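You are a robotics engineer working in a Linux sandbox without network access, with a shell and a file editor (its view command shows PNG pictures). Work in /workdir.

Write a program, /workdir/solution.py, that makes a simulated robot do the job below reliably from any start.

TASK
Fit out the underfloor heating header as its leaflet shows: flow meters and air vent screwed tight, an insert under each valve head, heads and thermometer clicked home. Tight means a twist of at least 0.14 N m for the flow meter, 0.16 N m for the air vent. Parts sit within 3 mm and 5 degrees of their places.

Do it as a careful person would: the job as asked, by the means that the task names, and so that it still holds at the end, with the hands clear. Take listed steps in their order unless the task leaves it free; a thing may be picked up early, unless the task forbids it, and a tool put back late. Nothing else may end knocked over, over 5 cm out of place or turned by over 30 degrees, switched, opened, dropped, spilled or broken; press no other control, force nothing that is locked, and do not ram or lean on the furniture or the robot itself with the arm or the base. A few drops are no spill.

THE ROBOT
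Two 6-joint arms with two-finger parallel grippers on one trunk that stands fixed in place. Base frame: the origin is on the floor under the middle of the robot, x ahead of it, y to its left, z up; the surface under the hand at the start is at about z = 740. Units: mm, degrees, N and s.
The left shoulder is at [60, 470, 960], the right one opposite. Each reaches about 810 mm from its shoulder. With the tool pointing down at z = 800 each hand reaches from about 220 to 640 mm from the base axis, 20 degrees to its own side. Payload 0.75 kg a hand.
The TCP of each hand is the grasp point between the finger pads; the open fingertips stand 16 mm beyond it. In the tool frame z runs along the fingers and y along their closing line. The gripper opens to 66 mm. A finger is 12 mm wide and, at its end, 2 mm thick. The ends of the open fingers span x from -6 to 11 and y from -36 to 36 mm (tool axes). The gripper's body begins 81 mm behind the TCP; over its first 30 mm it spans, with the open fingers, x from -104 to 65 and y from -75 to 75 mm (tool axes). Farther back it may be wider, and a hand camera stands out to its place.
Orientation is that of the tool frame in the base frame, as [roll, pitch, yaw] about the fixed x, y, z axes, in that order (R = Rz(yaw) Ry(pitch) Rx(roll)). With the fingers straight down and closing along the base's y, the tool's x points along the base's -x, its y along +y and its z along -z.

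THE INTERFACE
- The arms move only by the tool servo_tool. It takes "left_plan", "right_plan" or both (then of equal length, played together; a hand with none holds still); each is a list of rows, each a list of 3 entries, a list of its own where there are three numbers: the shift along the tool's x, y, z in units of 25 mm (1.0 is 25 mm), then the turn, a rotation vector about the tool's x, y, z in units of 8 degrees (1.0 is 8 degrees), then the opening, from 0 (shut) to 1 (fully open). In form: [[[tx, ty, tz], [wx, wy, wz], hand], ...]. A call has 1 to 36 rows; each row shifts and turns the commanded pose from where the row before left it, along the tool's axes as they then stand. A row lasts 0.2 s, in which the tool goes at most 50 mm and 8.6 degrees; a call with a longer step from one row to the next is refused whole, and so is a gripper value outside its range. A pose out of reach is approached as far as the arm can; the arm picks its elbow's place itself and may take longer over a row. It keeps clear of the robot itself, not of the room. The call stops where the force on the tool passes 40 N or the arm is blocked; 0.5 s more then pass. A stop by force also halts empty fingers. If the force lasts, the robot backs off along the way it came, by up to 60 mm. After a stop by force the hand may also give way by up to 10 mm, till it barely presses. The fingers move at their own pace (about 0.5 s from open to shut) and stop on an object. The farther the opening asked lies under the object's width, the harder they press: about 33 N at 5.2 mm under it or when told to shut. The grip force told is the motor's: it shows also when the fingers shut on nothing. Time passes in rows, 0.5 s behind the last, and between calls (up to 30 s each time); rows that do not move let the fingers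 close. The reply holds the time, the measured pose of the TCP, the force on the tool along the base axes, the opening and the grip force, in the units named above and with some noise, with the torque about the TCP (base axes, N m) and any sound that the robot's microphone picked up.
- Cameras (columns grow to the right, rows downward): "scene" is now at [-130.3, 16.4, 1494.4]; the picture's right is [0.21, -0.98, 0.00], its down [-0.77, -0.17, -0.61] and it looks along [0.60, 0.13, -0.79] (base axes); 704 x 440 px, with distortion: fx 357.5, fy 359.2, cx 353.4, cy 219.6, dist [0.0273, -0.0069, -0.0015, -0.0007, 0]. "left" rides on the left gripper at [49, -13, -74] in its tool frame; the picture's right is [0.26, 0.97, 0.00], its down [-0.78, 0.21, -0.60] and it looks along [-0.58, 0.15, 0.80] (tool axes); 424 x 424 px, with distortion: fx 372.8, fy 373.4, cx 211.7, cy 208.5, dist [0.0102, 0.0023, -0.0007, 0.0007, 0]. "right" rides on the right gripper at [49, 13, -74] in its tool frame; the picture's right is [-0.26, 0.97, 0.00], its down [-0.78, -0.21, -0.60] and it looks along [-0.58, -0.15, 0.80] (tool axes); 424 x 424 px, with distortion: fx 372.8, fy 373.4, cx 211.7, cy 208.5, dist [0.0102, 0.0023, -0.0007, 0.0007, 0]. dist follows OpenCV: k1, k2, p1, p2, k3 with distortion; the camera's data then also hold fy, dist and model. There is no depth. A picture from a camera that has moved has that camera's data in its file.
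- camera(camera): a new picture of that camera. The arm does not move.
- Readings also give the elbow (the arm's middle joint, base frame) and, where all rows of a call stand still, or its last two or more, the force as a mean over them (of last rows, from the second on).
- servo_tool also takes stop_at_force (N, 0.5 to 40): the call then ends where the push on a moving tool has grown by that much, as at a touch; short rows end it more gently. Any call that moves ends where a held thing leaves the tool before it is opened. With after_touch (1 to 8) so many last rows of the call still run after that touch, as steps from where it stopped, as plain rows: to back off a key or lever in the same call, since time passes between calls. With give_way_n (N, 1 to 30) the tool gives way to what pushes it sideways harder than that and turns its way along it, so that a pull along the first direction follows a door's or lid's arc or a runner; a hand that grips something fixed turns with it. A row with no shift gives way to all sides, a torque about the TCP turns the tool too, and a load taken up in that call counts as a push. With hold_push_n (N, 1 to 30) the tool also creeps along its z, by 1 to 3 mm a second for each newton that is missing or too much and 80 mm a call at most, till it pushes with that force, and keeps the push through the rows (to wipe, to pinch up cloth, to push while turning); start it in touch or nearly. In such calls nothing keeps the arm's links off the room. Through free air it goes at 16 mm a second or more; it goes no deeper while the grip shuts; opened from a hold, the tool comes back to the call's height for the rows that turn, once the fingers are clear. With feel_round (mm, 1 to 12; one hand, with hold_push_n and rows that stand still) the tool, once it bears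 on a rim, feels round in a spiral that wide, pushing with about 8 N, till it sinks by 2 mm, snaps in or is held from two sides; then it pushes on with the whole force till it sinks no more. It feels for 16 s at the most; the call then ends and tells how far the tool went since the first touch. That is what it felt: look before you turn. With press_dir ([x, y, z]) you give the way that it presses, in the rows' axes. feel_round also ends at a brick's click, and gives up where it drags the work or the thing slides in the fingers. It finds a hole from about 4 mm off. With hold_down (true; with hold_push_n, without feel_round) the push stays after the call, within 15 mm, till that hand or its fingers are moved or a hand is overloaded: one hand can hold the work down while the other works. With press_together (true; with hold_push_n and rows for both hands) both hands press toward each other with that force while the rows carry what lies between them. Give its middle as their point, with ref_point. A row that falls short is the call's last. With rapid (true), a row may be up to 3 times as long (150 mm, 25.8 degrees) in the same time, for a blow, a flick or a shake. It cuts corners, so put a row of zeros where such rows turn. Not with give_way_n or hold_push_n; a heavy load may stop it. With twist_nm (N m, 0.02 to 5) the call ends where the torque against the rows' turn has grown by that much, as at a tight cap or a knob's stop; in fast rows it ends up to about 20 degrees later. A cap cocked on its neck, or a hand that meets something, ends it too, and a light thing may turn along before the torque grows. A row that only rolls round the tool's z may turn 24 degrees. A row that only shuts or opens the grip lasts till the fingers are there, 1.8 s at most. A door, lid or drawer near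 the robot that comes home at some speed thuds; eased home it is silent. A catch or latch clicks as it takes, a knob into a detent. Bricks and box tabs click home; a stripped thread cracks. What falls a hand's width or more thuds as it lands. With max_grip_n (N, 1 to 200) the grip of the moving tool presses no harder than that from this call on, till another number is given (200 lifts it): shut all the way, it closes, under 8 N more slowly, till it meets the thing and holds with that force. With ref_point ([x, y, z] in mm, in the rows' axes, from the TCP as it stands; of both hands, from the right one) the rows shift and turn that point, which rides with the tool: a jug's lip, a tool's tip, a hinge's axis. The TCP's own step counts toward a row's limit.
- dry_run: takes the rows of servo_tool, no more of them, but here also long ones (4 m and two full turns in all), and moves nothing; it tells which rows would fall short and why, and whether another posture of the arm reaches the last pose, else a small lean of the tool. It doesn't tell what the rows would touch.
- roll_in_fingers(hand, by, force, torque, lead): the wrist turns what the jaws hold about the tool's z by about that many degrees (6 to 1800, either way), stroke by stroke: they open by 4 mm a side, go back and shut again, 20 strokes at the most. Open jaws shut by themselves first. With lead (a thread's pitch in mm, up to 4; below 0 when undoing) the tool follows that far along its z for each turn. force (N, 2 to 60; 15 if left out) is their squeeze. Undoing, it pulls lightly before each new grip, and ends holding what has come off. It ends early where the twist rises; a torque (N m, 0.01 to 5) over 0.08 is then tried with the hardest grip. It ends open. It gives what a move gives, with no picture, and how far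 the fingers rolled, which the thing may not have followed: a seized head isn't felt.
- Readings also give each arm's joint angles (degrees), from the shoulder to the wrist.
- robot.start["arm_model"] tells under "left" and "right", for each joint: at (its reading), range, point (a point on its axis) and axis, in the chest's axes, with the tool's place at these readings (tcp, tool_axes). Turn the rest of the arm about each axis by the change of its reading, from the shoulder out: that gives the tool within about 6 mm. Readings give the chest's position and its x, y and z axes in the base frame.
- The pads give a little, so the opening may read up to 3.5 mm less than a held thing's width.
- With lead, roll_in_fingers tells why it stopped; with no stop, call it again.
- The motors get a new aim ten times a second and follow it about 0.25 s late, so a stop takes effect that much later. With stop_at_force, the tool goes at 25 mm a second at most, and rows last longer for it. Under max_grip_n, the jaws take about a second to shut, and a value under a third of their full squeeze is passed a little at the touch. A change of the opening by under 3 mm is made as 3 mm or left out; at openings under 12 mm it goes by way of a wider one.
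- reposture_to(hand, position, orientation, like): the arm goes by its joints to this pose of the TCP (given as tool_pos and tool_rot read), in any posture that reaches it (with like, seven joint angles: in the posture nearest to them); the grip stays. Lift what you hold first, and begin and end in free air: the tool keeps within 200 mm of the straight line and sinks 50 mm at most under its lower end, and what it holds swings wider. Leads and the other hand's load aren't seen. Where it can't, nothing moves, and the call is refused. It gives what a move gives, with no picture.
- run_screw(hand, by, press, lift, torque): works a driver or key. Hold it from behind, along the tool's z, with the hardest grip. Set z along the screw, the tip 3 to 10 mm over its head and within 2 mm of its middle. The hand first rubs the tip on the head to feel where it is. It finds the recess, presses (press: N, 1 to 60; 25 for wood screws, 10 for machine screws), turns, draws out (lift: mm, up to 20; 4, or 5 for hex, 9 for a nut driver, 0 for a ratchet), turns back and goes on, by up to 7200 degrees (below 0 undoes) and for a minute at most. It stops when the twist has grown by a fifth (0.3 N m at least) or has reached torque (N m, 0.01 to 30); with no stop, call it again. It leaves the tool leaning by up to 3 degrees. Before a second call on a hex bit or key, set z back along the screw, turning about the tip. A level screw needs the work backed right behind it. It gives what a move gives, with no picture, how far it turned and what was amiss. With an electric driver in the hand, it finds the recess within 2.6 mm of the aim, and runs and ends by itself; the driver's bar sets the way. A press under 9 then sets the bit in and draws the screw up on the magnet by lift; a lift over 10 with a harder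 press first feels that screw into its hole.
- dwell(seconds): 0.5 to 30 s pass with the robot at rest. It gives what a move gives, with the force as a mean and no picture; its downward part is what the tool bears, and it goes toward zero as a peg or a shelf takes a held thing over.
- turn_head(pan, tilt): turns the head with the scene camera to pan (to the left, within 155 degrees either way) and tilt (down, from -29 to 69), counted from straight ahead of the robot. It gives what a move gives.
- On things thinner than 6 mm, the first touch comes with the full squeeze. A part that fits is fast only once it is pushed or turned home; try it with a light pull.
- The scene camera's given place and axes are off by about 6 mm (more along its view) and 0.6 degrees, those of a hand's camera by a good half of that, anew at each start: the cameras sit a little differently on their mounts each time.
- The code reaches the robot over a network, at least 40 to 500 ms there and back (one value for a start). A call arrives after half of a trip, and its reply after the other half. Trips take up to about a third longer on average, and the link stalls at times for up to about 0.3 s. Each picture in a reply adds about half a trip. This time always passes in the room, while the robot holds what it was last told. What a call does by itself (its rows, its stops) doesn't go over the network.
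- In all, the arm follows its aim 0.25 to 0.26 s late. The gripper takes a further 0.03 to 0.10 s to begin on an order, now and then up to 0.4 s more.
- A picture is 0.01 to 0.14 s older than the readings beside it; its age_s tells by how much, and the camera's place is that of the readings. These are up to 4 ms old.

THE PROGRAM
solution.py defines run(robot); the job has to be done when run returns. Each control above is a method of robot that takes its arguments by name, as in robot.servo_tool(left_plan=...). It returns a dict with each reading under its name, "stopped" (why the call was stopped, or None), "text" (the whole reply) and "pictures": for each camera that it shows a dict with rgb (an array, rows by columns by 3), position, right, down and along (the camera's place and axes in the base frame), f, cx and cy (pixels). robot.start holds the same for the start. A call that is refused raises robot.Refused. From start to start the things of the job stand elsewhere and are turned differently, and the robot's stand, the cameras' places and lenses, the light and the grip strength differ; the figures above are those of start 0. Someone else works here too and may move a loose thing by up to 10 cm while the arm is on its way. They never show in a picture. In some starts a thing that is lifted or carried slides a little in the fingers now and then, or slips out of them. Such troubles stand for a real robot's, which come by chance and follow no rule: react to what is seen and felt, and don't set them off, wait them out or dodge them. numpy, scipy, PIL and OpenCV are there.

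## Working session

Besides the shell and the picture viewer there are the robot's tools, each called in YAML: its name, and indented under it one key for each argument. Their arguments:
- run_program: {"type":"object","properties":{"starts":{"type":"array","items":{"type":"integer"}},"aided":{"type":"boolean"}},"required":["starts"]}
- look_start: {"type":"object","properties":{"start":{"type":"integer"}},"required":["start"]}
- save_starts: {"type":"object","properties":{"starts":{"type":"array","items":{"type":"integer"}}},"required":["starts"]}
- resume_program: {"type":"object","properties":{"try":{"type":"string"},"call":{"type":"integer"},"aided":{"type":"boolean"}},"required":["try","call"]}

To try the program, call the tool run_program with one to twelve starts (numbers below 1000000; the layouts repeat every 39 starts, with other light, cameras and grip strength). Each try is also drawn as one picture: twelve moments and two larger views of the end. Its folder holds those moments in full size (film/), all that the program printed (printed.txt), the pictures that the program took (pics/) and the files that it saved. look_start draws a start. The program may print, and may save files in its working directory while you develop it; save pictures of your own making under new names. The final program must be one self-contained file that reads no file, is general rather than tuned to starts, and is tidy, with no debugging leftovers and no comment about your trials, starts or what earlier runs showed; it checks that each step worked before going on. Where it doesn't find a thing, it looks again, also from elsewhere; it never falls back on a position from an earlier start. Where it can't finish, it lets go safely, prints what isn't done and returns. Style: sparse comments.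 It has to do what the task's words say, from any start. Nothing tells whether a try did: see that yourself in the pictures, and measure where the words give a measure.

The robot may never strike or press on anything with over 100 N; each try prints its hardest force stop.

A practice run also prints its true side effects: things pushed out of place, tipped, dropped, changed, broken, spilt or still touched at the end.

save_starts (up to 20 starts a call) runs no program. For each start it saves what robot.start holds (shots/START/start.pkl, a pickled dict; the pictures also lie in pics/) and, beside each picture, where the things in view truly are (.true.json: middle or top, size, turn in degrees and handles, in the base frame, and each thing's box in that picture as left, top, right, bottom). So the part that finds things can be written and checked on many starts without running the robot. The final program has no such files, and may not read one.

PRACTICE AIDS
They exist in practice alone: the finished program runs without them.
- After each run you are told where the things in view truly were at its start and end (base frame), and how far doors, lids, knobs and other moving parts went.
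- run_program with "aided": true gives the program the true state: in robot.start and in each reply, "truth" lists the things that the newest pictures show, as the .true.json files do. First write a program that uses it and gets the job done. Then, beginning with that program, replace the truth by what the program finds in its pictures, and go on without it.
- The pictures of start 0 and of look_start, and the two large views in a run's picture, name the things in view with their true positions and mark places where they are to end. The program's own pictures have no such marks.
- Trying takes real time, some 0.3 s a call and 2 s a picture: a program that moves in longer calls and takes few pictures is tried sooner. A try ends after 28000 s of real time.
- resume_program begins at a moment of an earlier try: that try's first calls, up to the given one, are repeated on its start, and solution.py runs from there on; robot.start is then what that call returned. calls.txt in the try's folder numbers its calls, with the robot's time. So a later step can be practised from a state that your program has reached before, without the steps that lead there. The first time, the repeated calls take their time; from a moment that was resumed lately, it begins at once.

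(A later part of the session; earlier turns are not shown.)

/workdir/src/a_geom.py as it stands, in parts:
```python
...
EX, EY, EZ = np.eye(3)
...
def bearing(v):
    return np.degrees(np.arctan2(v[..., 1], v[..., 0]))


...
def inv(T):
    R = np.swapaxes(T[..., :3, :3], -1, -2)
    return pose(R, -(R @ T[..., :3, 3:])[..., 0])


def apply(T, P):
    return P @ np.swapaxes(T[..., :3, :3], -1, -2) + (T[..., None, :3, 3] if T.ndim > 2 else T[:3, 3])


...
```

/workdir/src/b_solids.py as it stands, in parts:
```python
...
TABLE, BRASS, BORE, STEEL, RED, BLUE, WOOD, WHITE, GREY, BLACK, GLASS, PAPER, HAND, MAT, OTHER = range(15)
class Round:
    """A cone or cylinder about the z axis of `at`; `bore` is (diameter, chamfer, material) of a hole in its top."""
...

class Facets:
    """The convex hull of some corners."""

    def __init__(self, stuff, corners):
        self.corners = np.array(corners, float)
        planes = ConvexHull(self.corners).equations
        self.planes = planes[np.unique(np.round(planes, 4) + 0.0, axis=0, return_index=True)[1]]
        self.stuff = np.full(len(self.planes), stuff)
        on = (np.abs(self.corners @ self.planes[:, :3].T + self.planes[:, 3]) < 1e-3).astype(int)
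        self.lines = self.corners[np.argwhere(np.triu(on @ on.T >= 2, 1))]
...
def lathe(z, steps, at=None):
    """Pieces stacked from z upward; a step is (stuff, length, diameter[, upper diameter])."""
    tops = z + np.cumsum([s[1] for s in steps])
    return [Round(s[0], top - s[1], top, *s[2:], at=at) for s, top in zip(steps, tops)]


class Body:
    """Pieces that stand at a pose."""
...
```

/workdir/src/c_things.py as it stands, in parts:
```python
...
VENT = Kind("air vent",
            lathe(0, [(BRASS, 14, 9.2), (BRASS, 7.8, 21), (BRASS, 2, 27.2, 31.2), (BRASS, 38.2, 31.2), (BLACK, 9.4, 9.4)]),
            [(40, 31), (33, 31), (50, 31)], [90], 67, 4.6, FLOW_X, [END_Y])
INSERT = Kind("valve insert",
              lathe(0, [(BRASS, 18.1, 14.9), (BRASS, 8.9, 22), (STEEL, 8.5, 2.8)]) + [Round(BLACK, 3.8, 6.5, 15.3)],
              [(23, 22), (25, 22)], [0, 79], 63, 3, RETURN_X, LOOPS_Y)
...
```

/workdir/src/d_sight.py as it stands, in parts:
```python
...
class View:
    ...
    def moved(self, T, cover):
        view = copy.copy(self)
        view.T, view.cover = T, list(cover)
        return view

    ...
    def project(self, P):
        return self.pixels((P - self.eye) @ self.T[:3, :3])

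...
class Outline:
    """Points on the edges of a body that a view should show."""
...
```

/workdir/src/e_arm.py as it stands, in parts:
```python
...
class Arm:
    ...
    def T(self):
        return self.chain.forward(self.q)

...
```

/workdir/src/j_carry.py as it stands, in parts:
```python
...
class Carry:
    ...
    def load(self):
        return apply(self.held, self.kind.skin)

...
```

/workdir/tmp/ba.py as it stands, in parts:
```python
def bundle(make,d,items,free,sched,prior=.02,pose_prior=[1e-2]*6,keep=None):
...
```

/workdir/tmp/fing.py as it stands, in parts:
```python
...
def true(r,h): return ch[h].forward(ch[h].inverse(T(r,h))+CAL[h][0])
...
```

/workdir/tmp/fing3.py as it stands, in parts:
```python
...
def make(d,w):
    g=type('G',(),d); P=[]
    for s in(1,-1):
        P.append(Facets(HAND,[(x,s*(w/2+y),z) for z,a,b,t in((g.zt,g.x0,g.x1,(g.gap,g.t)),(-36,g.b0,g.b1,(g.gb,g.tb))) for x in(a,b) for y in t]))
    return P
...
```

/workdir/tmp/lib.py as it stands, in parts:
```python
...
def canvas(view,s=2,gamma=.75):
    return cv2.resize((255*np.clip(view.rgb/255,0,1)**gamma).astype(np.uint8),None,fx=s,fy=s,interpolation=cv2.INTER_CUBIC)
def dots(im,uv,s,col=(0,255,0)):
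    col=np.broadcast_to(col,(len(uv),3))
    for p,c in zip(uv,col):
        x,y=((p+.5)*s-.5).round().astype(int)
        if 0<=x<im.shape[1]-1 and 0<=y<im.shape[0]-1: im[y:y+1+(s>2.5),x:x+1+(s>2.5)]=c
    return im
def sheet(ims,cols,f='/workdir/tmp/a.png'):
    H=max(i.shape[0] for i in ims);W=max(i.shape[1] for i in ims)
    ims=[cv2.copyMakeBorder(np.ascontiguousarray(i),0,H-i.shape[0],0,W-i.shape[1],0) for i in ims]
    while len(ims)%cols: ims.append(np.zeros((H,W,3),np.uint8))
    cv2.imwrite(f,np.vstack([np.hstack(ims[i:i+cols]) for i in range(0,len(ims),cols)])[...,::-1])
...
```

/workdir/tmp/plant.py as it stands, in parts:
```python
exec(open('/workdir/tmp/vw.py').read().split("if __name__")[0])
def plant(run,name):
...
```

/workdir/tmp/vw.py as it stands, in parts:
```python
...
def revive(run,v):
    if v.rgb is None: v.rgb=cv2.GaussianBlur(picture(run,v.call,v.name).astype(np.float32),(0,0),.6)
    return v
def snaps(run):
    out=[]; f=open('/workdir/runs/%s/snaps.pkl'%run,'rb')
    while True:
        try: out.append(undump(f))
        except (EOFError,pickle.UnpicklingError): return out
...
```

View /workdir/start0/pics/000_scene.png

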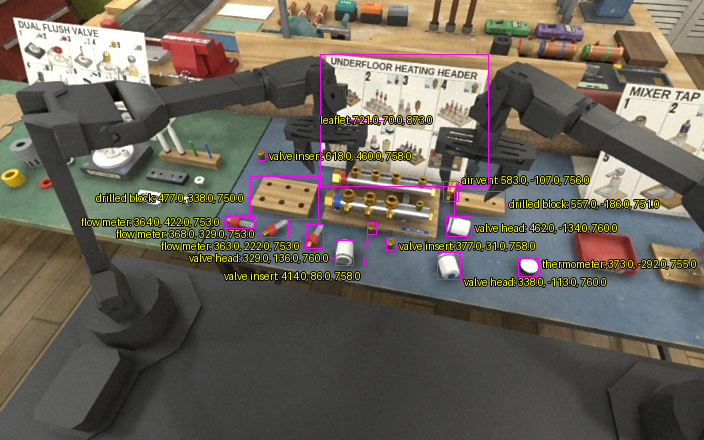

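```bash
cd /workdir && export OMP_NUM_THREADS=1 OPENBLAS_NUM_THREADS=1 && cat > tmp/crop.py <<'E'
exec(open('/workdir/tmp/vw.py').read())
def crop(v,P,r=70,s=4,bodies=(),others=(),text=''):
    uv=v.project(P).round().astype(int); x0,y0=np.clip(uv-r,0,424-2*r)
    im=canvas(v,s)
    for b in bodies:
        o=Outline(v,b,[x for x in list(bodies)+list(others) if x is not b],2.0); dots(im,o.uv,s,np.where(o.plain[:,None],(255,0,255),(0,255,0)))
    im=im[y0*s:(y0+2*r)*s,x0*s:(x0+2*r)*s][::-1,::-1].copy()
    cv2.putText(im,text,(3,16),0,.55,(255,255,0),1); return im
if sys.argv[0].endswith('crop.py'):
    a=sys.argv; opt=dict(x.split('=') for x in a[2:] if '=' in x); S=snaps(a[1]); ims=[]
    for n in [int(x) for x in a[2:] if '=' not in x]:
        _,tag,views,bodies,others=[x for x in S if x[0]==n][-1]; v=revive(a[1],views[0]); b=bodies[0]
        P=apply(b.T,b.kind.length*float(opt.get('z',.4))*EZ); r=int(opt.get('r',75)); s=int(opt.get('s',3))
        if opt.get('raw','1')=='1': ims.append(crop(v,P,r,s,text=str(n)))
        if opt.get('ov','1')=='1': ims.append(crop(v,P,r,s,bodies,others,'%d %s'%(n,tag)))
    sheet(ims,int(opt.get('c',4)))
E
python3 tmp/crop.py 016_start0 738 742 747 785 r=90 s=2
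```

```text
(no output)
```

View /workdir/tmp/a.png

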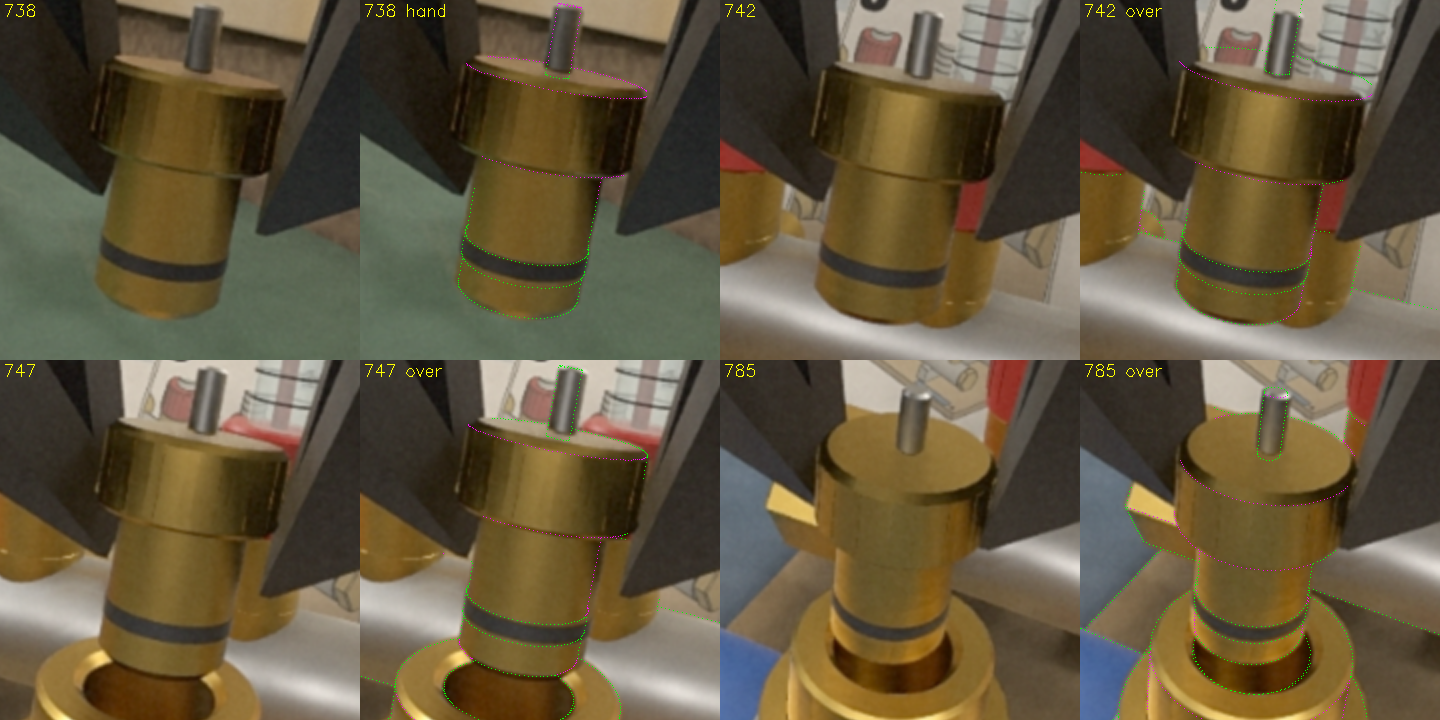

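```bash
cd /workdir && export OMP_NUM_THREADS=1 OPENBLAS_NUM_THREADS=1 && grep -n "in hand\|==" runs/016_start0/log.txt | cut -d: -f2 | awk '{printf "%s %s %s %s | ", $1,$3,$4,($2=="=="?$5:"")}' | cut -c1-2500; echo; cat tmp/ba.py
```

```text
67 flow meter 2 | 80 hand 0.73  | 82 hand 0.69  | 84 hand 0.67  | 86 hand 0.67  | 89 hand 0.69  | 188 flow meter 1 | 202 hand 0.69  | 204 hand 0.70  | 206 hand 0.70  | 208 hand 0.73  | 211 hand 0.71  | 219 hand 0.69  | 221 hand 0.70  | 224 hand 0.72  | 323 flow meter 0 | 336 hand 0.73  | 338 hand 0.71  | 340 hand 0.70  | 342 hand 0.70  | 345 hand 0.70  | 445 air vent 0 | 460 hand 0.40  | 463 hand 0.42  | 482 hand 0.42  | 484 hand 0.39  | 486 hand 0.37  | 488 hand 0.37  | 491 hand 0.37  | 500 hand 0.38  | 502 hand 0.38  | 505 hand 0.33  | 662 valve insert 2 | 678 hand 0.31  | 680 hand 0.35  | 682 hand 0.39  | 684 hand 0.38  | 687 hand 0.34  | 695 hand 0.39  | 697 hand 0.36  | 700 hand 0.37  | 708 hand 0.37  | 710 hand 0.31  | 713 hand 0.32  | 725 valve insert 2 | 725 valve insert 1 | 738 hand 0.38  | 740 hand 0.38  | 742 hand 0.38  | 744 hand 0.39  | 747 hand 0.37  | 760 valve insert 0 | 773 hand 0.40  | 776 hand 0.38  | 780 hand 0.41  | 782 hand 0.43  | 785 hand 0.46  | 798 valve head 0 | 812 hand 0.59  | 816 hand 0.59  | 818 hand 0.57  | 820 hand 0.62  | 823 hand 0.61  | 832 hand 0.57  | 834 hand 0.59  | 837 hand 0.61  | 846 hand 0.59  | 848 hand 0.60  | 851 hand 0.58  | 860 hand 0.59  | 862 hand 0.58  | 865 hand 0.60  | 872 hand 0.57  | 874 hand 0.59  | 877 hand 0.57  | 883 hand 0.60  | 885 hand 0.58  | 888 hand 0.57  | 896 hand 0.67  | 898 hand 0.47  | 

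def bundle(make,d,items,free,sched,prior=.02,pose_prior=[1e-2]*6,keep=None):
    views,poses=items
    d=dict(d); keys=[k for k in d if k in free]; P0=[p.copy() for p in poses]
    for reach,width,cam in sched:
        rec=[]; cache={}
        for vi,(v,pi,others) in enumerate(views):
            arg=getattr(v,'arg',())
            if arg not in cache:
                base=make(d,*arg); alt=[make({**d,k:d[k]+1e-3},*arg) for k in keys]
                cache[arg]=base,alt,[[type(a)==type(b) and (np.array_equal(a.corners,b.corners) if isinstance(a,Facets) else (np.array_equal(a.z,b.z) and np.array_equal(a.r,b.r) and np.array_equal(a.at,b.at) and a.mouth==b.mouth)) for a,b in zip(base,A)] for A in alt]
            base,alt,same=cache[arg]
            B=Body(base,poses[pi]); o=Outline(v,B,others); 
            if keep: k=keep(o)
            o.search(reach); eye=apply(inv(B.T),v.eye); M=inv(v.T)@B.T
            if keep: o.strength*=k[:,None]
            steps=[4.0*max(norm(eye-p.middle),40)/v.f[0] for p in base]; Pb=[p.edges(eye,s)[0] for p,s in zip(base,steps)]
            J=[]
            for A,sm in zip(alt,same):
                Q=[]
                for p,s,b,e in zip(A,steps,Pb,sm):
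                    q=b if e else p.edges(eye,s)[0]; Q.append(q if q.shape==b.shape and (not len(q) or np.abs(q-b).max()<.01) else b)
                J.append(o.offsets(apply(M,np.vstack(Q)[o.index]))/1e-3)
            Jp=[o.offsets(apply(M@twist(e*1e-3),o.P))/1e-3 for e in np.eye(6)]
            rec.append((o,np.array(J).T.reshape(len(o.P),len(keys)),np.array(Jp).T,pi))
        nk=len(keys); n=nk+6*len(poses)+6*len(views); x=np.zeros(n)
        x0=np.r_[[0]*nk,np.concatenate([twist_of(inv(a)@b) for a,b in zip(P0,poses)]),[0]*6*len(views)]
        for it in range(12):
            w_=width*(1-it/16); H=np.zeros((n,n)); g=np.zeros(n); tot=0;cnt=0
            for vi,(o,J,Jp,pi) in enumerate(rec):
                ix=np.r_[:nk,nk+6*pi:nk+6*pi+6,nk+6*len(poses)+6*vi:nk+6*len(poses)+6*vi+6]; A=np.hstack([J,Jp,Jp])
                gap,w=o.pull(A@x[ix],w_); H[np.ix_(ix,ix)]+=A.T@(A*w[:,None]); g[ix]+=A.T@(w*gap); tot+=w.sum();cnt+=len(w)
            pr=np.r_[[prior]*nk,list(pose_prior)*len(poses),list(np.broadcast_to(cam,6))*len(views)]
            x+=np.linalg.solve(H+np.diag(pr),g-pr*(x+x0))
        for k,e in zip(keys,x): d[k]+=e
        for i in range(len(poses)): poses[i]=poses[i]@twist(x[nk+6*i:nk+6*i+6])
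        for vi,(v,pi,_) in enumerate(views):
            D=poses[pi]@twist(x[nk+6*len(poses)+6*vi:][:6])@inv(poses[pi]); v.T=inv(D)@v.T
            for c in v.cover: c.T=inv(D)@c.T
        print('score',round(tot/cnt,3),end='; ',flush=True)
    sd=np.sqrt(np.diag(np.linalg.inv(H+np.diag(pr))))[:nk]
    print('\n'+', '.join(f'{k}={d[k]:.2f}'+(f'(?{s:.1f})' if s>.3 else '') for k,s in zip(keys,sd)))
    return d
def rd(r,h): return pose(Rotation.from_euler('xyz',r[h+'_tool_rot'],degrees=True).as_matrix(),r[h+'_tool_pos'])
```

```bash
cd /workdir && export OMP_NUM_THREADS=1 OPENBLAS_NUM_THREADS=1 && python3 tmp/crop.py 016_start0 80 89 460 491 812 823 r=180 s=1 z=.4 && cp tmp/a.png tmp/b.png && python3 tmp/crop.py 016_start0 491 823 r=170 s=2 z=.35 c=2
```

```text
(no output)
```

View /workdir/tmp/b.png

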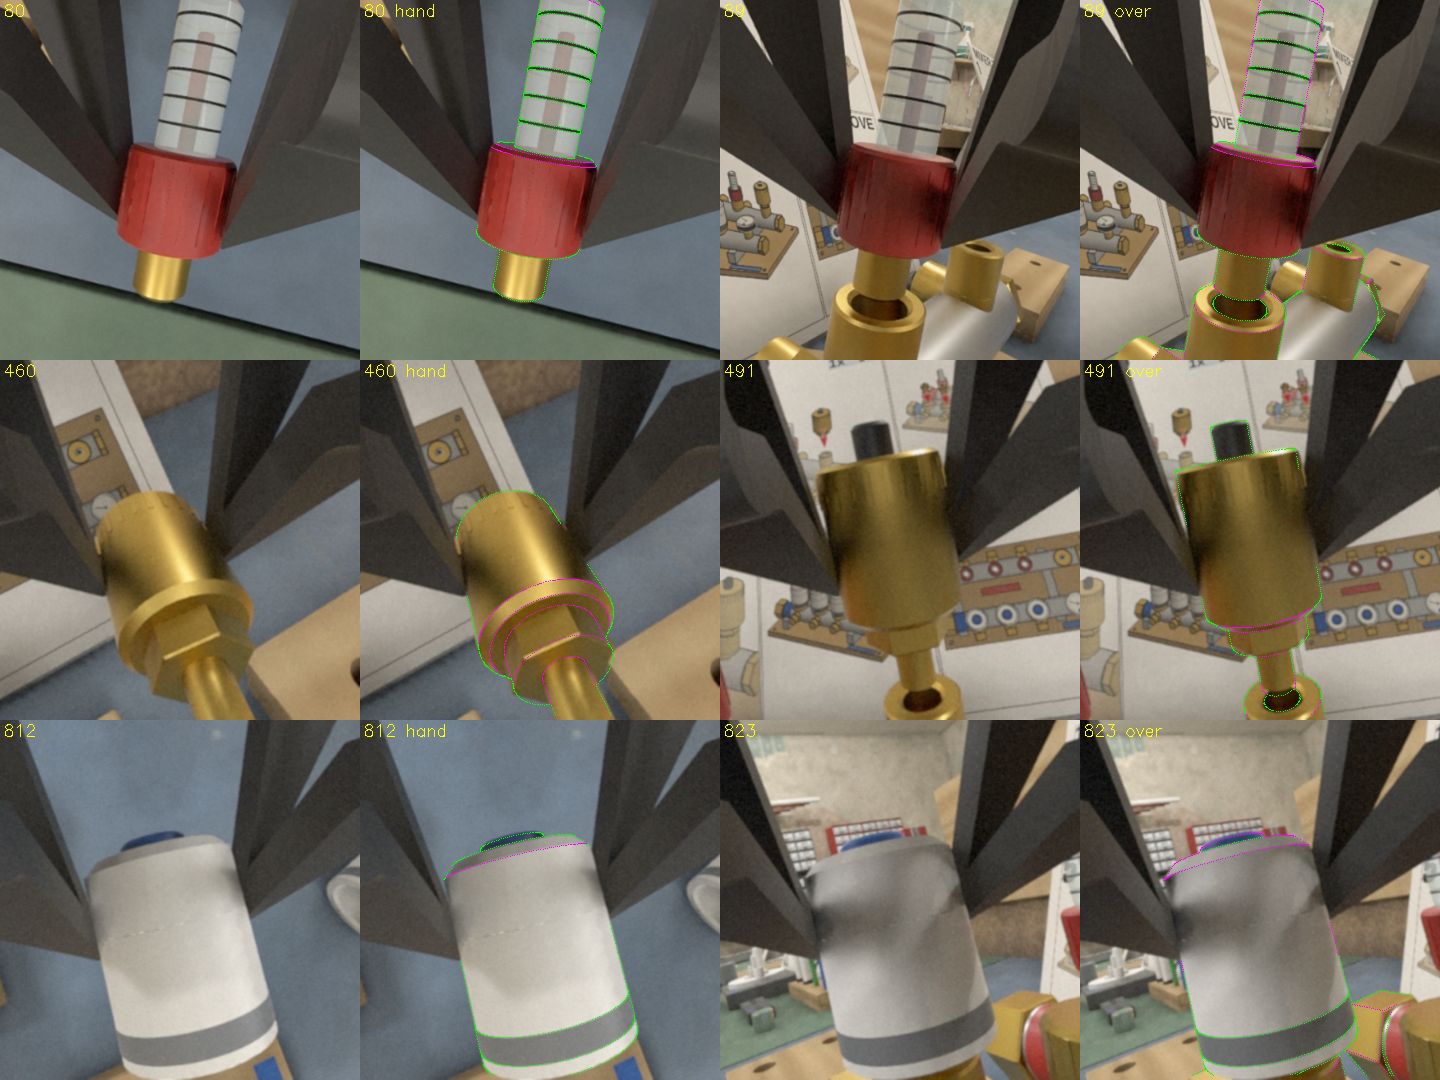

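View /workdir/tmp/a.png

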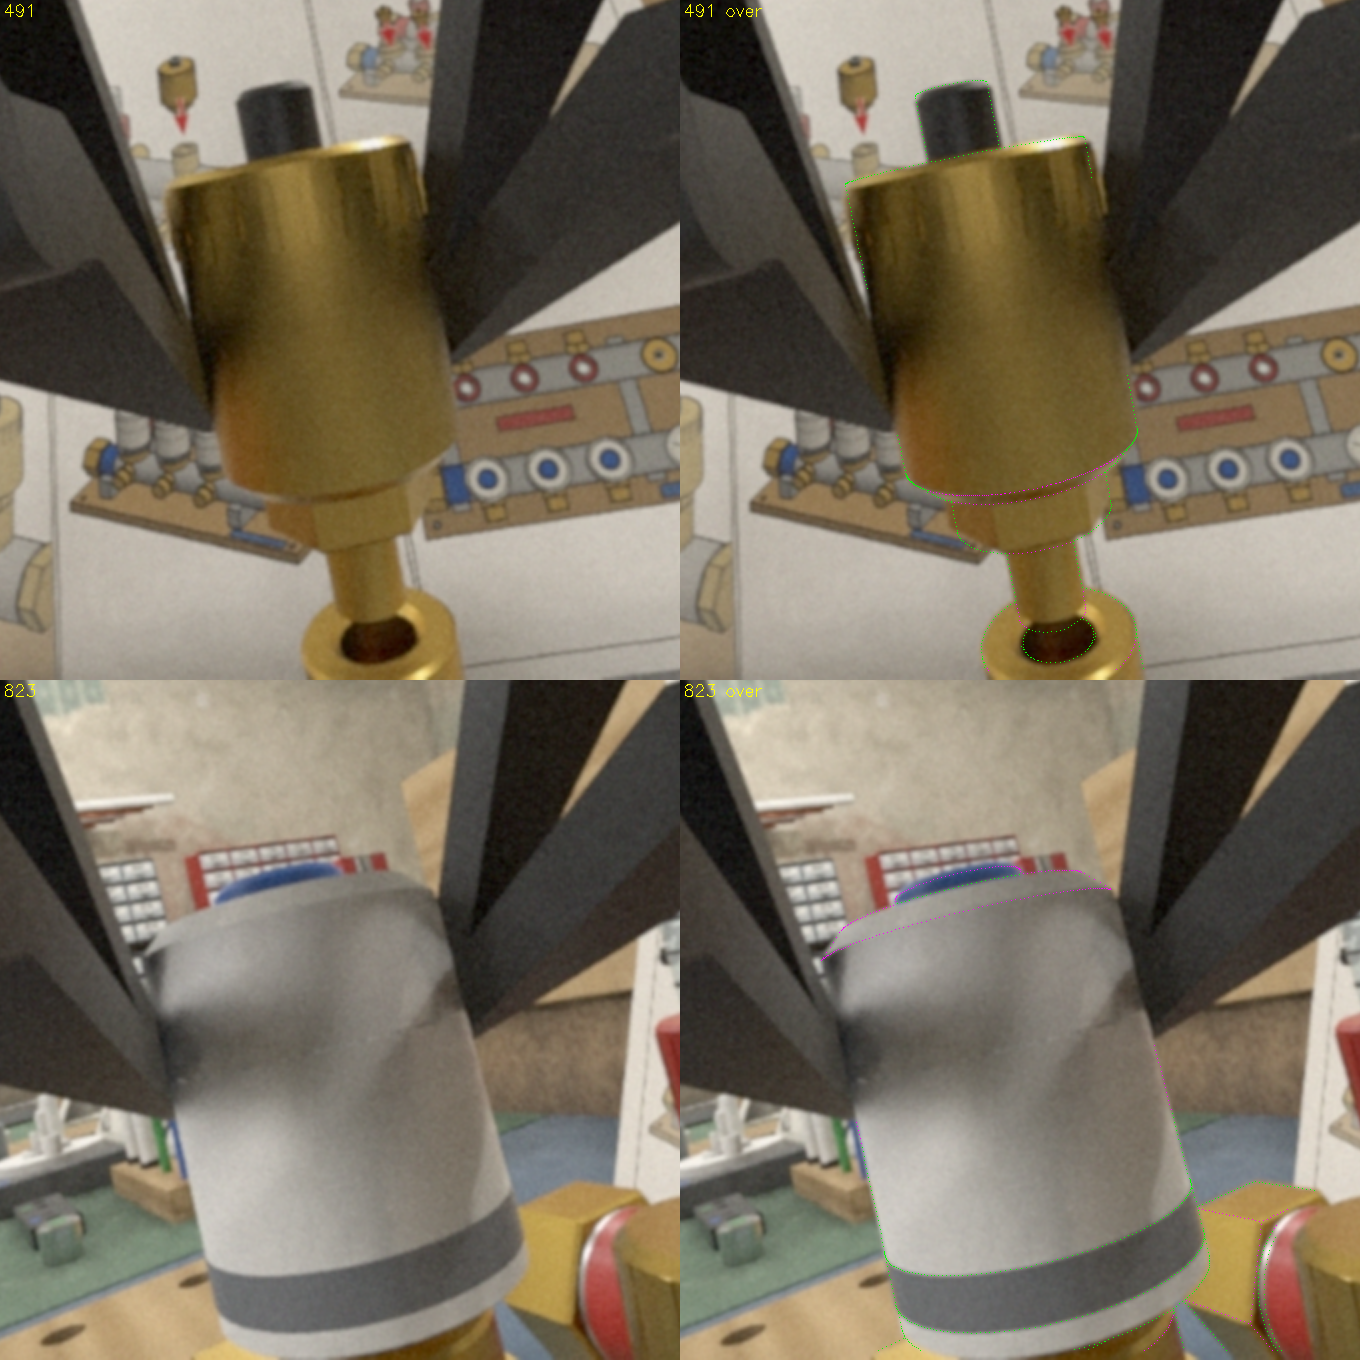

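```bash
cd /workdir && export OMP_NUM_THREADS=1 OPENBLAS_NUM_THREADS=1 && python3 - <<'E'
import json,glob
for t in json.load(open('shots/0/pics/000_scene.true.json')) if glob.glob('shots/0/pics/000_scene.true.json') else []: print(t)
E
ls shots/0 shots/0/pics; cat > tmp/dims.py <<'E'
exec(open('/workdir/tmp/crop.py').read()); exec(open('/workdir/tmp/ba.py').read())
RUN='016_start0'; S=snaps(RUN)
def items(kind,groups):
    views,poses=[],[]
    for g in groups:
        for k,n in enumerate(g):
            _,tag,vs,bodies,others=[x for x in S if x[0]==n and x[1] in('hand','close','measure')][-1]
            v=revive(RUN,vs[0]); b=bodies[0]; assert b.kind is kind
            if k==0: poses.append(b.T.copy()); v0=v
            D=v0.T@inv(v.T)   # same pose in the camera
            v=v.moved(D@v.T,[Body(c.pieces,D@c.T) for c in v.cover])
            views.append((v,len(poses)-1,[Body(o.pieces,D@o.T) for o in list(bodies[1:])+list(others)]))
    return views,poses
def insert(d):
    g=type('G',(),d)
    return lathe(0,[(BRASS,g.c0,g.ds-2*g.c0,g.ds),(BRASS,g.h1-g.c0,g.ds),(BRASS,g.c1,g.dc-2*g.c1,g.dc),(BRASS,g.h2-g.h1-g.c1-g.c2,g.dc),(BRASS,g.c2,g.dc,g.dc-2*g.c2),(STEEL,g.L-g.h2,g.dp)])+[Round(BLACK,g.b0,g.b1,g.ds+g.db)]
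def vent(d):
    g=type('G',(),d)
    return lathe(0,[(BRASS,g.c0,g.ds-2*g.c0,g.ds),(BRASS,g.h1-g.c0,g.ds),(BRASS,g.h2-g.h1,g.dn),(BRASS,g.c1,g.dc-2*g.c1,g.dc),(BRASS,g.h3-g.h2-g.c1-g.c2,g.dc),(BRASS,g.c2,g.dc,g.dc-2*g.c2),(BLACK,g.L-g.h3-g.c3,g.dp),(BLACK,g.c3,g.dp,g.dp-2*g.c3)])
def showfit(make,d,it,ks,r=90,s=3,c=3,z=15):
    views,poses=it
    sheet([crop(views[k][0],apply(poses[views[k][1]],z*EZ),r,s,[Body(make(d),poses[views[k][1]])],views[k][2],str(views[k][0].call)) for k in ks],c)
E
cat > tmp/d1.py <<'E'
exec(open('/workdir/tmp/dims.py').read())
it=items(INSERT,[[738,740,742,744,747],[773,776,780,782,785],[678,680,682,684,687],[732],[767],[671]])
d=dict(c0=.8,ds=15,h1=18,c1=.8,dc=22,h2=27,c2=.8,L=36,dp=3,b0=4,b1=6.5,db=.15)
d=bundle(insert,d,it,set(d)-{'db','ds'},[(6,3,100),(4,2,100),(3,1.5,100),(3,1.2,100)])
showfit(insert,d,it,[0,2,9,10,15,16])
for v,pi,_ in it[0]:
    h=inv(v.cover[0].T)@it[1][pi]; print(v.call,apply(h,22.5*EZ),h[:3,2],bearing(-h[[2,0],2]))
E
python3 tmp/d1.py
```

```text
time_s
things
shots/0:
pics
start.pkl

shots/0/pics:
000_left.json
000_left.png
000_left.true.json
000_right.json
000_right.png
000_right.true.json
000_scene.json
000_scene.png
000_scene.true.json
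score 0.38; score 0.335; score 0.301; score 0.271; 
c0=1.05, h1=17.62, c1=0.67, dc=21.41, h2=26.48, c2=-0.00, L=34.30, dp=3.28, b0=4.83, b1=6.89
738 [ 2.48 -0.57 -0.42] [-0.73 -0.   -0.68] 46.80559850352286
740 [ 2.53 -0.59 -0.49] [-0.73  0.   -0.68] 46.8488506658879
742 [ 2.49 -0.56 -0.43] [-0.73  0.   -0.68] 46.8903447322114
744 [ 2.49 -0.54 -0.42] [-0.73  0.   -0.68] 46.853461802621474
747 [ 2.48 -0.57 -0.43] [-0.73 -0.   -0.68] 46.84065969440064
773 [ 6.13 -0.57  7.07] [-0.49 -0.   -0.87] 29.49382105831538
776 [ 6.13 -0.69  7.15] [-0.49 -0.   -0.87] 29.510383642019743
780 [ 6.15 -0.53  7.13] [-0.49  0.   -0.87] 29.50240649586279
782 [ 6.17 -0.55  7.11] [-0.49  0.   -0.87] 29.51354856014039
785 [ 6.18 -0.56  7.07] [-0.49  0.   -0.87] 29.515160329962885
678 [ 2.86 -0.6  -0.95] [-0.73  0.02 -0.69] 46.64876765063186
680 [ 2.89 -0.62 -1.  ] [-0.73  0.02 -0.69] 46.6819446241554
682 [ 2.9  -0.66 -1.07] [-0.73  0.02 -0.69] 46.66626102462093
684 [ 2.89 -0.66 -1.07] [-0.73  0.02 -0.69] 46.59682176084434
687 [ 2.88 -0.66 -1.08] [-0.73  0.02 -0.69] 46.57966023693049
732 [ 3.17 -0.55 16.34] [-0.73 -0.01 -0.69] 46.54465945042869
767 [ 5.65 -0.12 25.3 ] [-0.51  0.   -0.86] 30.417623025748803
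671 [ 4.53 -2.65 14.63] [-0.73 -0.   -0.69] 46.54129189565171
```

View /workdir/tmp/a.png

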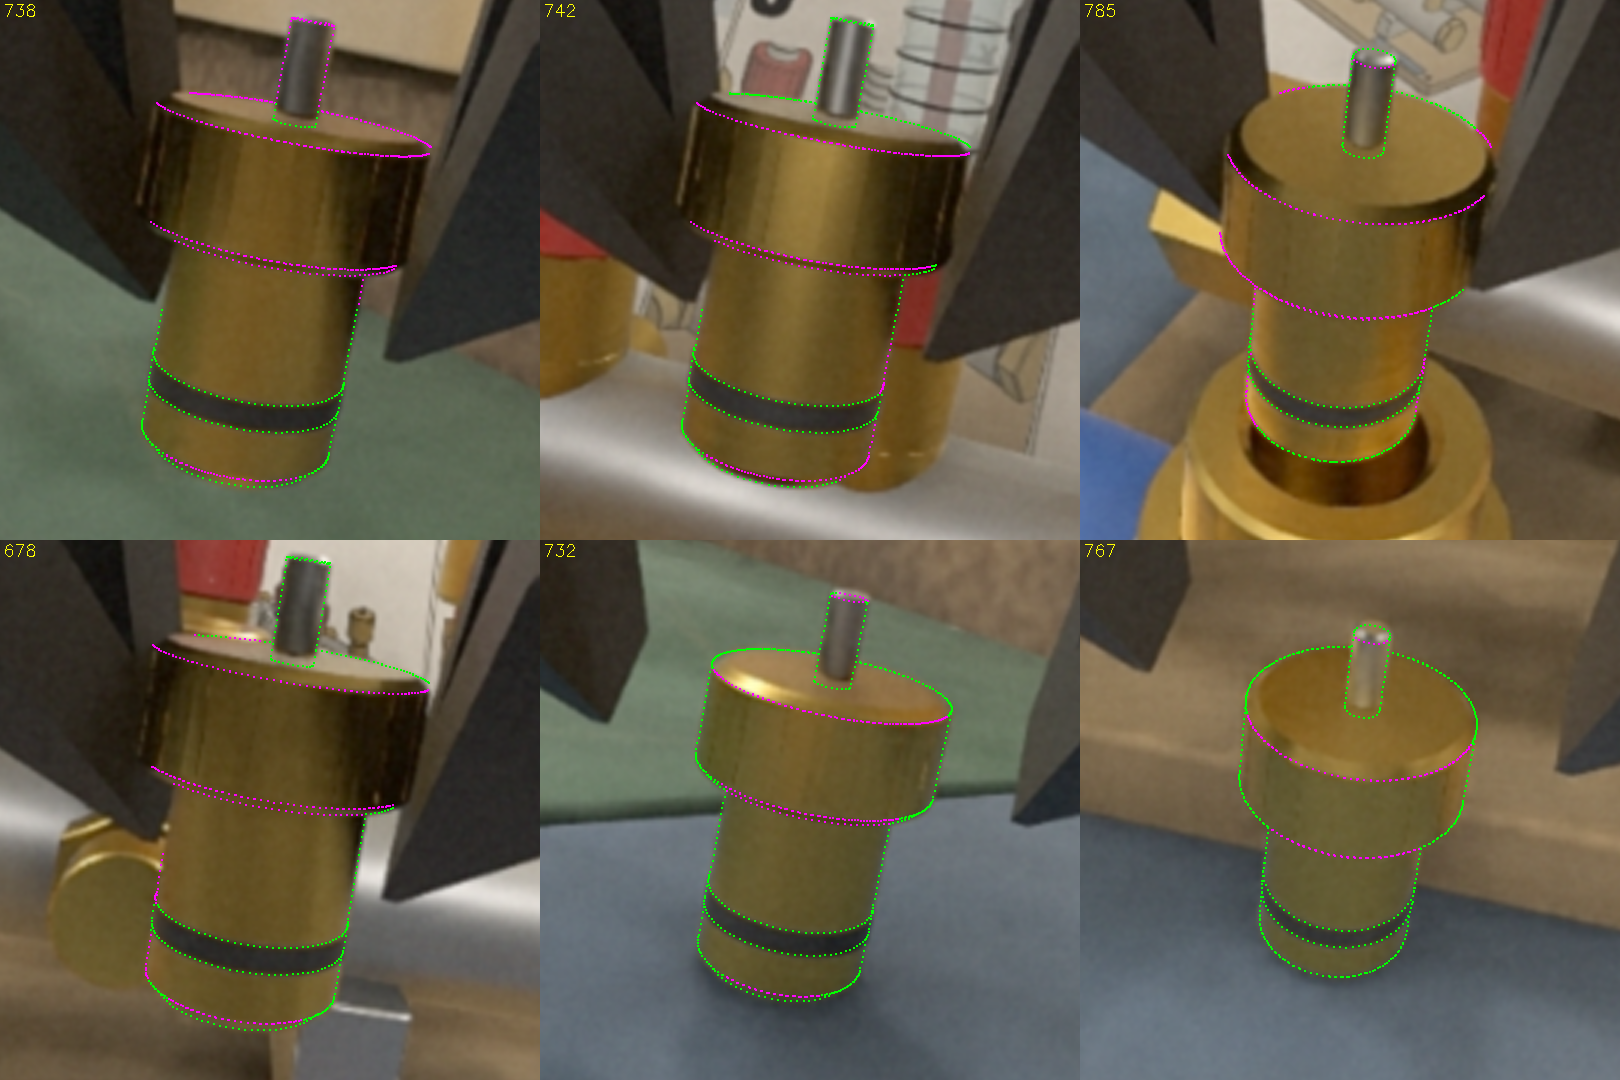

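```bash
cd /workdir && export OMP_NUM_THREADS=1 OPENBLAS_NUM_THREADS=1 && cat > tmp/d1.py <<'E'
exec(open('/workdir/tmp/dims.py').read())
it=items(INSERT,[[738,740,742,744,747],[773,776,780,782,785],[678,680,682,684,687],[732],[767],[671]])
d=dict(c0=1,ds=15.2,h1=18,c1=.8,dc=22,h2=28,c2=.8,L=36,dp=3,b0=5,b1=7,db=.15)
d=bundle(insert,d,it,set(),[(8,4,100),(6,3,100),(4,2,100)])
d=bundle(insert,d,it,set(d)-{'db','dc','c1','c2'},[(3,1.5,100),(3,1.2,100),(3,1,100)])
showfit(insert,d,it,[0,2,9,10,15,16])
for v,pi,_ in it[0][::5]+it[0][-2:]:
    h=inv(v.cover[0].T)@it[1][pi]; print(v.call,apply(h,22.5*EZ),h[:3,2],bearing(-h[[2,0],2]))
E
python3 tmp/d1.py; python3 -c "
import json
for t in json.load(open('shots/0/pics/000_scene.true.json'))['things'][:40]: print({k:v for k,v in t.items() if k!='box'})" | cut -c1-200 | head -20
```

```text
score 0.36; score 0.326; score 0.277; 

score 0.302; score 0.275; score 0.254; 
c0=1.17, ds=15.60, h1=17.96, h2=28.10, L=35.83, dp=3.46, b0=5.00, b1=7.11
738 [1.   0.13 3.7 ] [-0.75  0.   -0.66] 48.64541057022436
773 [ 4.83  0.03 11.  ] [-0.5   0.   -0.87] 29.902464672256098
678 [1.38 0.09 3.13] [-0.75  0.03 -0.66] 48.42422366149672
732 [ 1.83  0.12 20.96] [-0.74 -0.   -0.67] 48.13659831982592
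767 [ 4.4   0.5  29.82] [-0.51  0.   -0.86] 30.75175643550671
671 [ 3.22 -1.89 19.22] [-0.74  0.01 -0.67] 47.914598548001194
{'name': 'valve insert', 'centre': [618.0, 460.0, 758.0], 'size': [22.0, 22.0, 36.0], 'yaw': -131.0, 'tilt': 0, 'foot_top_z': [740.0, 776.0]}
{'name': 'valve insert', 'centre': [414.0, 86.0, 758.0], 'size': [22.0, 22.0, 36.0], 'yaw': 119.0, 'tilt': 0, 'foot_top_z': [740.0, 776.0]}
{'name': 'valve insert', 'centre': [377.0, 31.0, 758.0], 'size': [22.0, 22.0, 36.0], 'yaw': -17.0, 'tilt': 0, 'foot_top_z': [740.0, 776.0]}
{'name': 'flow meter', 'centre': [363.0, 222.0, 753.0], 'size': [26.0, 26.0, 72.0], 'yaw': -13.0, 'tilt': 90, 'foot_top_z': [740.0, 766.0]}
{'name': 'valve head', 'centre': [462.0, -134.0, 760.0], 'size': [40.0, 40.0, 54.0], 'yaw': 82.0, 'tilt': 89, 'foot_top_z': [740.0, 780.0]}
{'name': 'flow meter', 'centre': [368.0, 329.0, 753.0], 'size': [26.0, 26.0, 72.0], 'yaw': -38.0, 'tilt': 90, 'foot_top_z': [740.0, 766.0]}
{'name': 'valve head', 'centre': [329.0, 136.0, 760.0], 'size': [40.0, 40.0, 54.0], 'yaw': -174.0, 'tilt': 89, 'foot_top_z': [740.0, 780.0]}
{'name': 'flow meter', 'centre': [364.0, 422.0, 753.0], 'size': [26.0, 26.0, 72.0], 'yaw': -91.0, 'tilt': 90, 'foot_top_z': [740.0, 766.0]}
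{'name': 'valve head', 'centre': [338.0, -113.0, 760.0], 'size': [40.0, 40.0, 54.0], 'yaw': 18.0, 'tilt': 89, 'foot_top_z': [740.0, 780.0]}
{'name': 'air vent', 'centre': [583.0, -107.0, 756.0], 'size': [32.0, 32.0, 71.0], 'yaw': -100.0, 'tilt': 90, 'foot_top_z': [733.0, 778.0]}
{'name': 'thermometer', 'centre': [373.0, -292.0, 755.0], 'size': [40.0, 40.0, 30.0], 'yaw': 123.0, 'tilt': 0, 'foot_top_z': [740.0, 770.0]}
{'name': 'drilled block', 'centre': [477.0, 338.0, 750.0], 'size': [160.0, 110.0, 20.0], 'yaw': -90.0, 'tilt': 0, 'foot_top_z': [740.0, 759.0]}
{'name': 'drilled block', 'centre': [557.0, -186.0, 751.0], 'size': [125.0, 50.0, 22.0], 'yaw': -90.0, 'tilt': 0, 'foot_top_z': [740.0, 761.0]}
{'name': 'leaflet', 'centre': [721.0, 70.0, 873.0], 'size': [420.0, 193.0, 265.0], 'yaw': -90.0, 'tilt': 0, 'foot_top_z': [740.0, 1005.0]}
```

View /workdir/tmp/a.png

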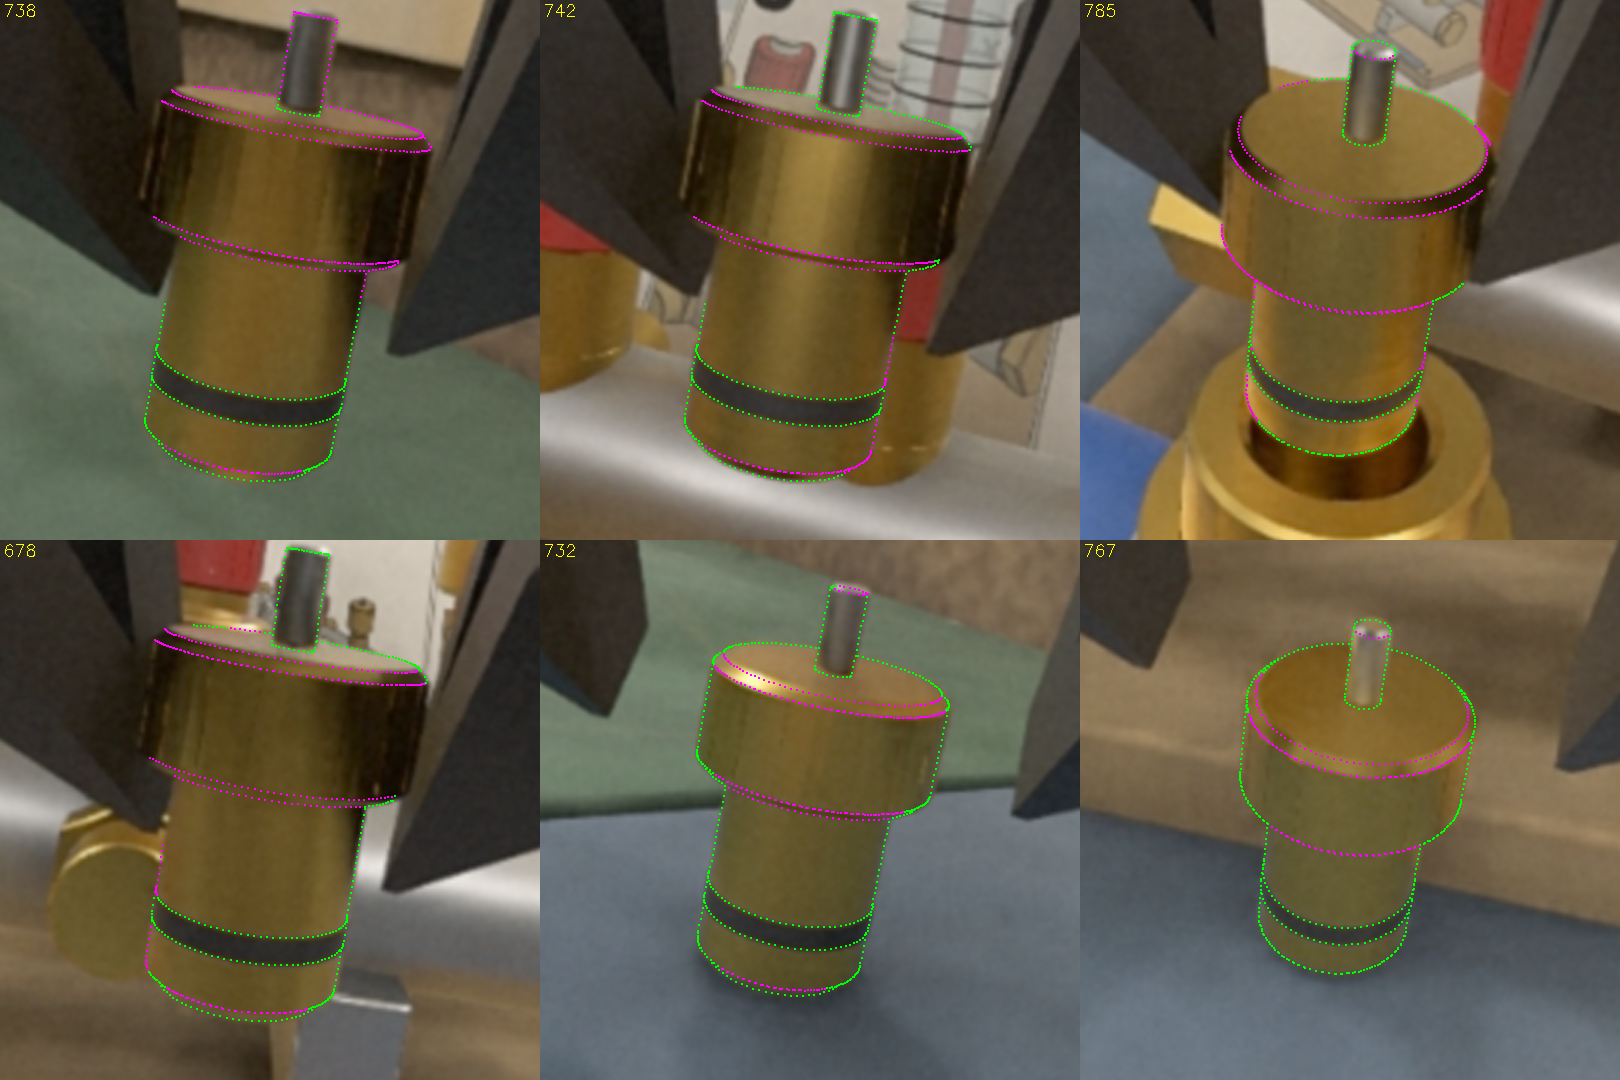

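```bash
cd /workdir && export OMP_NUM_THREADS=1 OPENBLAS_NUM_THREADS=1 && python3 - <<'E'
import re
s=open('src/b_solids.py').read()
s=s.replace('''class Facets:
''','''class Vague(Round):
    """Stands in for a piece that is only roughly round; it shows no edges."""

    def edges(self, eye, step):
        return np.zeros((2, 0, 3))


class Facets:
''',1)
open('src/b_solids.py','w').write(s)
s=open('tmp/dims.py').read()
s=s.replace("return lathe(0,[(BRASS,g.c0,g.ds-2*g.c0,g.ds),(BRASS,g.h1-g.c0,g.ds),(BRASS,g.h2-g.h1,g.dn),(BRASS,g.c1,","return [Vague(BRASS,g.h1,g.h2,g.dn)]+lathe(0,[(BRASS,g.c0,g.ds-2*g.c0,g.ds),(BRASS,g.h1-g.c0,g.ds)])+lathe(g.h2,[(BRASS,g.c1,")
open('tmp/dims.py','w').write(s)
E
grep -n "close\|stands" runs/016_start0/log.txt | cut -d: -f2 | awk '{printf "%s %s | ", $1,$2}'; cat > tmp/d2.py <<'E'
exec(open('/workdir/tmp/dims.py').read())
cl=[x[0] for x in S if x[1] in('close','measure') and x[3][0].kind is VENT]; print(cl)
it=items(VENT,[[460,463],[482,484,486,488,491],[500,502,505]]+[[c] for c in cl[:4]])
d=dict(c0=1,ds=9.6,h1=14,dn=21,h2=22,c1=2,dc=32,h3=62,c2=1.5,L=71,dp=10,c3=.6)
d=bundle(vent,d,it,set(),[(12,6,100),(8,4,100),(6,3,100),(4,2,100)])
d=bundle(vent,d,it,set(d)-{'dn','dc','c3','h1'},[(5,2.5,100),(3,1.5,100),(3,1.2,100),(3,1,100)])
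showfit(vent,d,it,[0,2,6,10,11,12],r=170,s=2,z=30)
for v,pi,_ in it[0]:
    h=inv(v.cover[0].T)@it[1][pi]; print(v.call,apply(h,40*EZ),h[:3,2],bearing(-h[[2,0],2]),it[1][pi][:3,2])
E
python3 tmp/d2.py
```

```text
74 close | 99 stands | 103 stands | 117 stands | 131 stands | 145 stands | 159 stands | 173 stands | 188 stands | 196 close | 234 stands | 238 stands | 252 stands | 266 stands | 280 stands | 294 stands | 308 stands | 323 stands | 330 close | 355 stands | 360 stands | 374 stands | 388 stands | 402 stands | 416 stands | 430 stands | 445 stands | 453 close | 476 close | 518 stands | 521 stands | 535 stands | 549 stands | 563 stands | 577 stands | 591 stands | 605 stands | 619 stands | 633 stands | 647 stands | 662 stands | 671 close | 725 stands | 732 close | 760 stands | 767 close | 798 stands | 806 close | [453, 476, 518, 521, 535, 549, 563, 577, 591, 605, 619, 633, 647, 662]
score 0.41; score 0.352; score 0.308; score 0.251; 

score 0.362; score 0.304; score 0.274; score 0.251; 
c0=0.68, ds=9.81, h2=21.97, c1=2.07, h3=62.56, c2=1.06, L=71.28, dp=9.86
460 [11.8   0.07 10.48] [-0.94 -0.    0.34] 109.71177622390037 [ 0.98 -0.18 -0.02]
463 [11.82  0.08 10.46] [-0.94 -0.    0.34] 109.6990571880628 [ 0.98 -0.18 -0.02]
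482 [ 2.14 -0.07  5.27] [-0.73  0.   -0.68] 47.16107769018863 [ 0.52 -0.86  0.01]
484 [ 2.03 -0.02  5.39] [-0.73 -0.   -0.68] 47.17549337040022 [ 0.52 -0.86  0.01]
486 [ 2.01 -0.03  5.48] [-0.73 -0.   -0.68] 47.234244184410684 [ 0.52 -0.86  0.01]
488 [ 1.96 -0.03  5.49] [-0.73 -0.   -0.68] 47.25727681648755 [ 0.52 -0.86  0.01]
491 [ 2.01 -0.01  5.47] [-0.73 -0.   -0.68] 47.28132398282133 [ 0.52 -0.86  0.01]
500 [1.85 0.01 5.51] [-0.76  0.01 -0.65] 49.753241013602654 [0.01 0.01 1.  ]
502 [1.8  0.   5.56] [-0.76  0.01 -0.65] 49.73576526061386 [0.01 0.01 1.  ]
505 [1.87 0.01 5.48] [-0.76  0.01 -0.65] 49.790687539534474 [0.01 0.01 1.  ]
453 [11.27  1.08 25.47] [-0.95  0.02  0.32] 108.79471476136831 [ 0.98 -0.19  0.01]
476 [ 1.87 -0.81 24.37] [-0.75 -0.   -0.66] 48.9145486269074 [ 0.51 -0.86 -0.  ]
518 [ 1.58  0.79 53.45] [-0.76 -0.01 -0.66] 49.02882703535276 [-0.    0.01  1.  ]
521 [ 1.59  1.35 51.12] [-0.67 -0.   -0.74] 42.094120234130706 [-0.   -0.02  1.  ]
```

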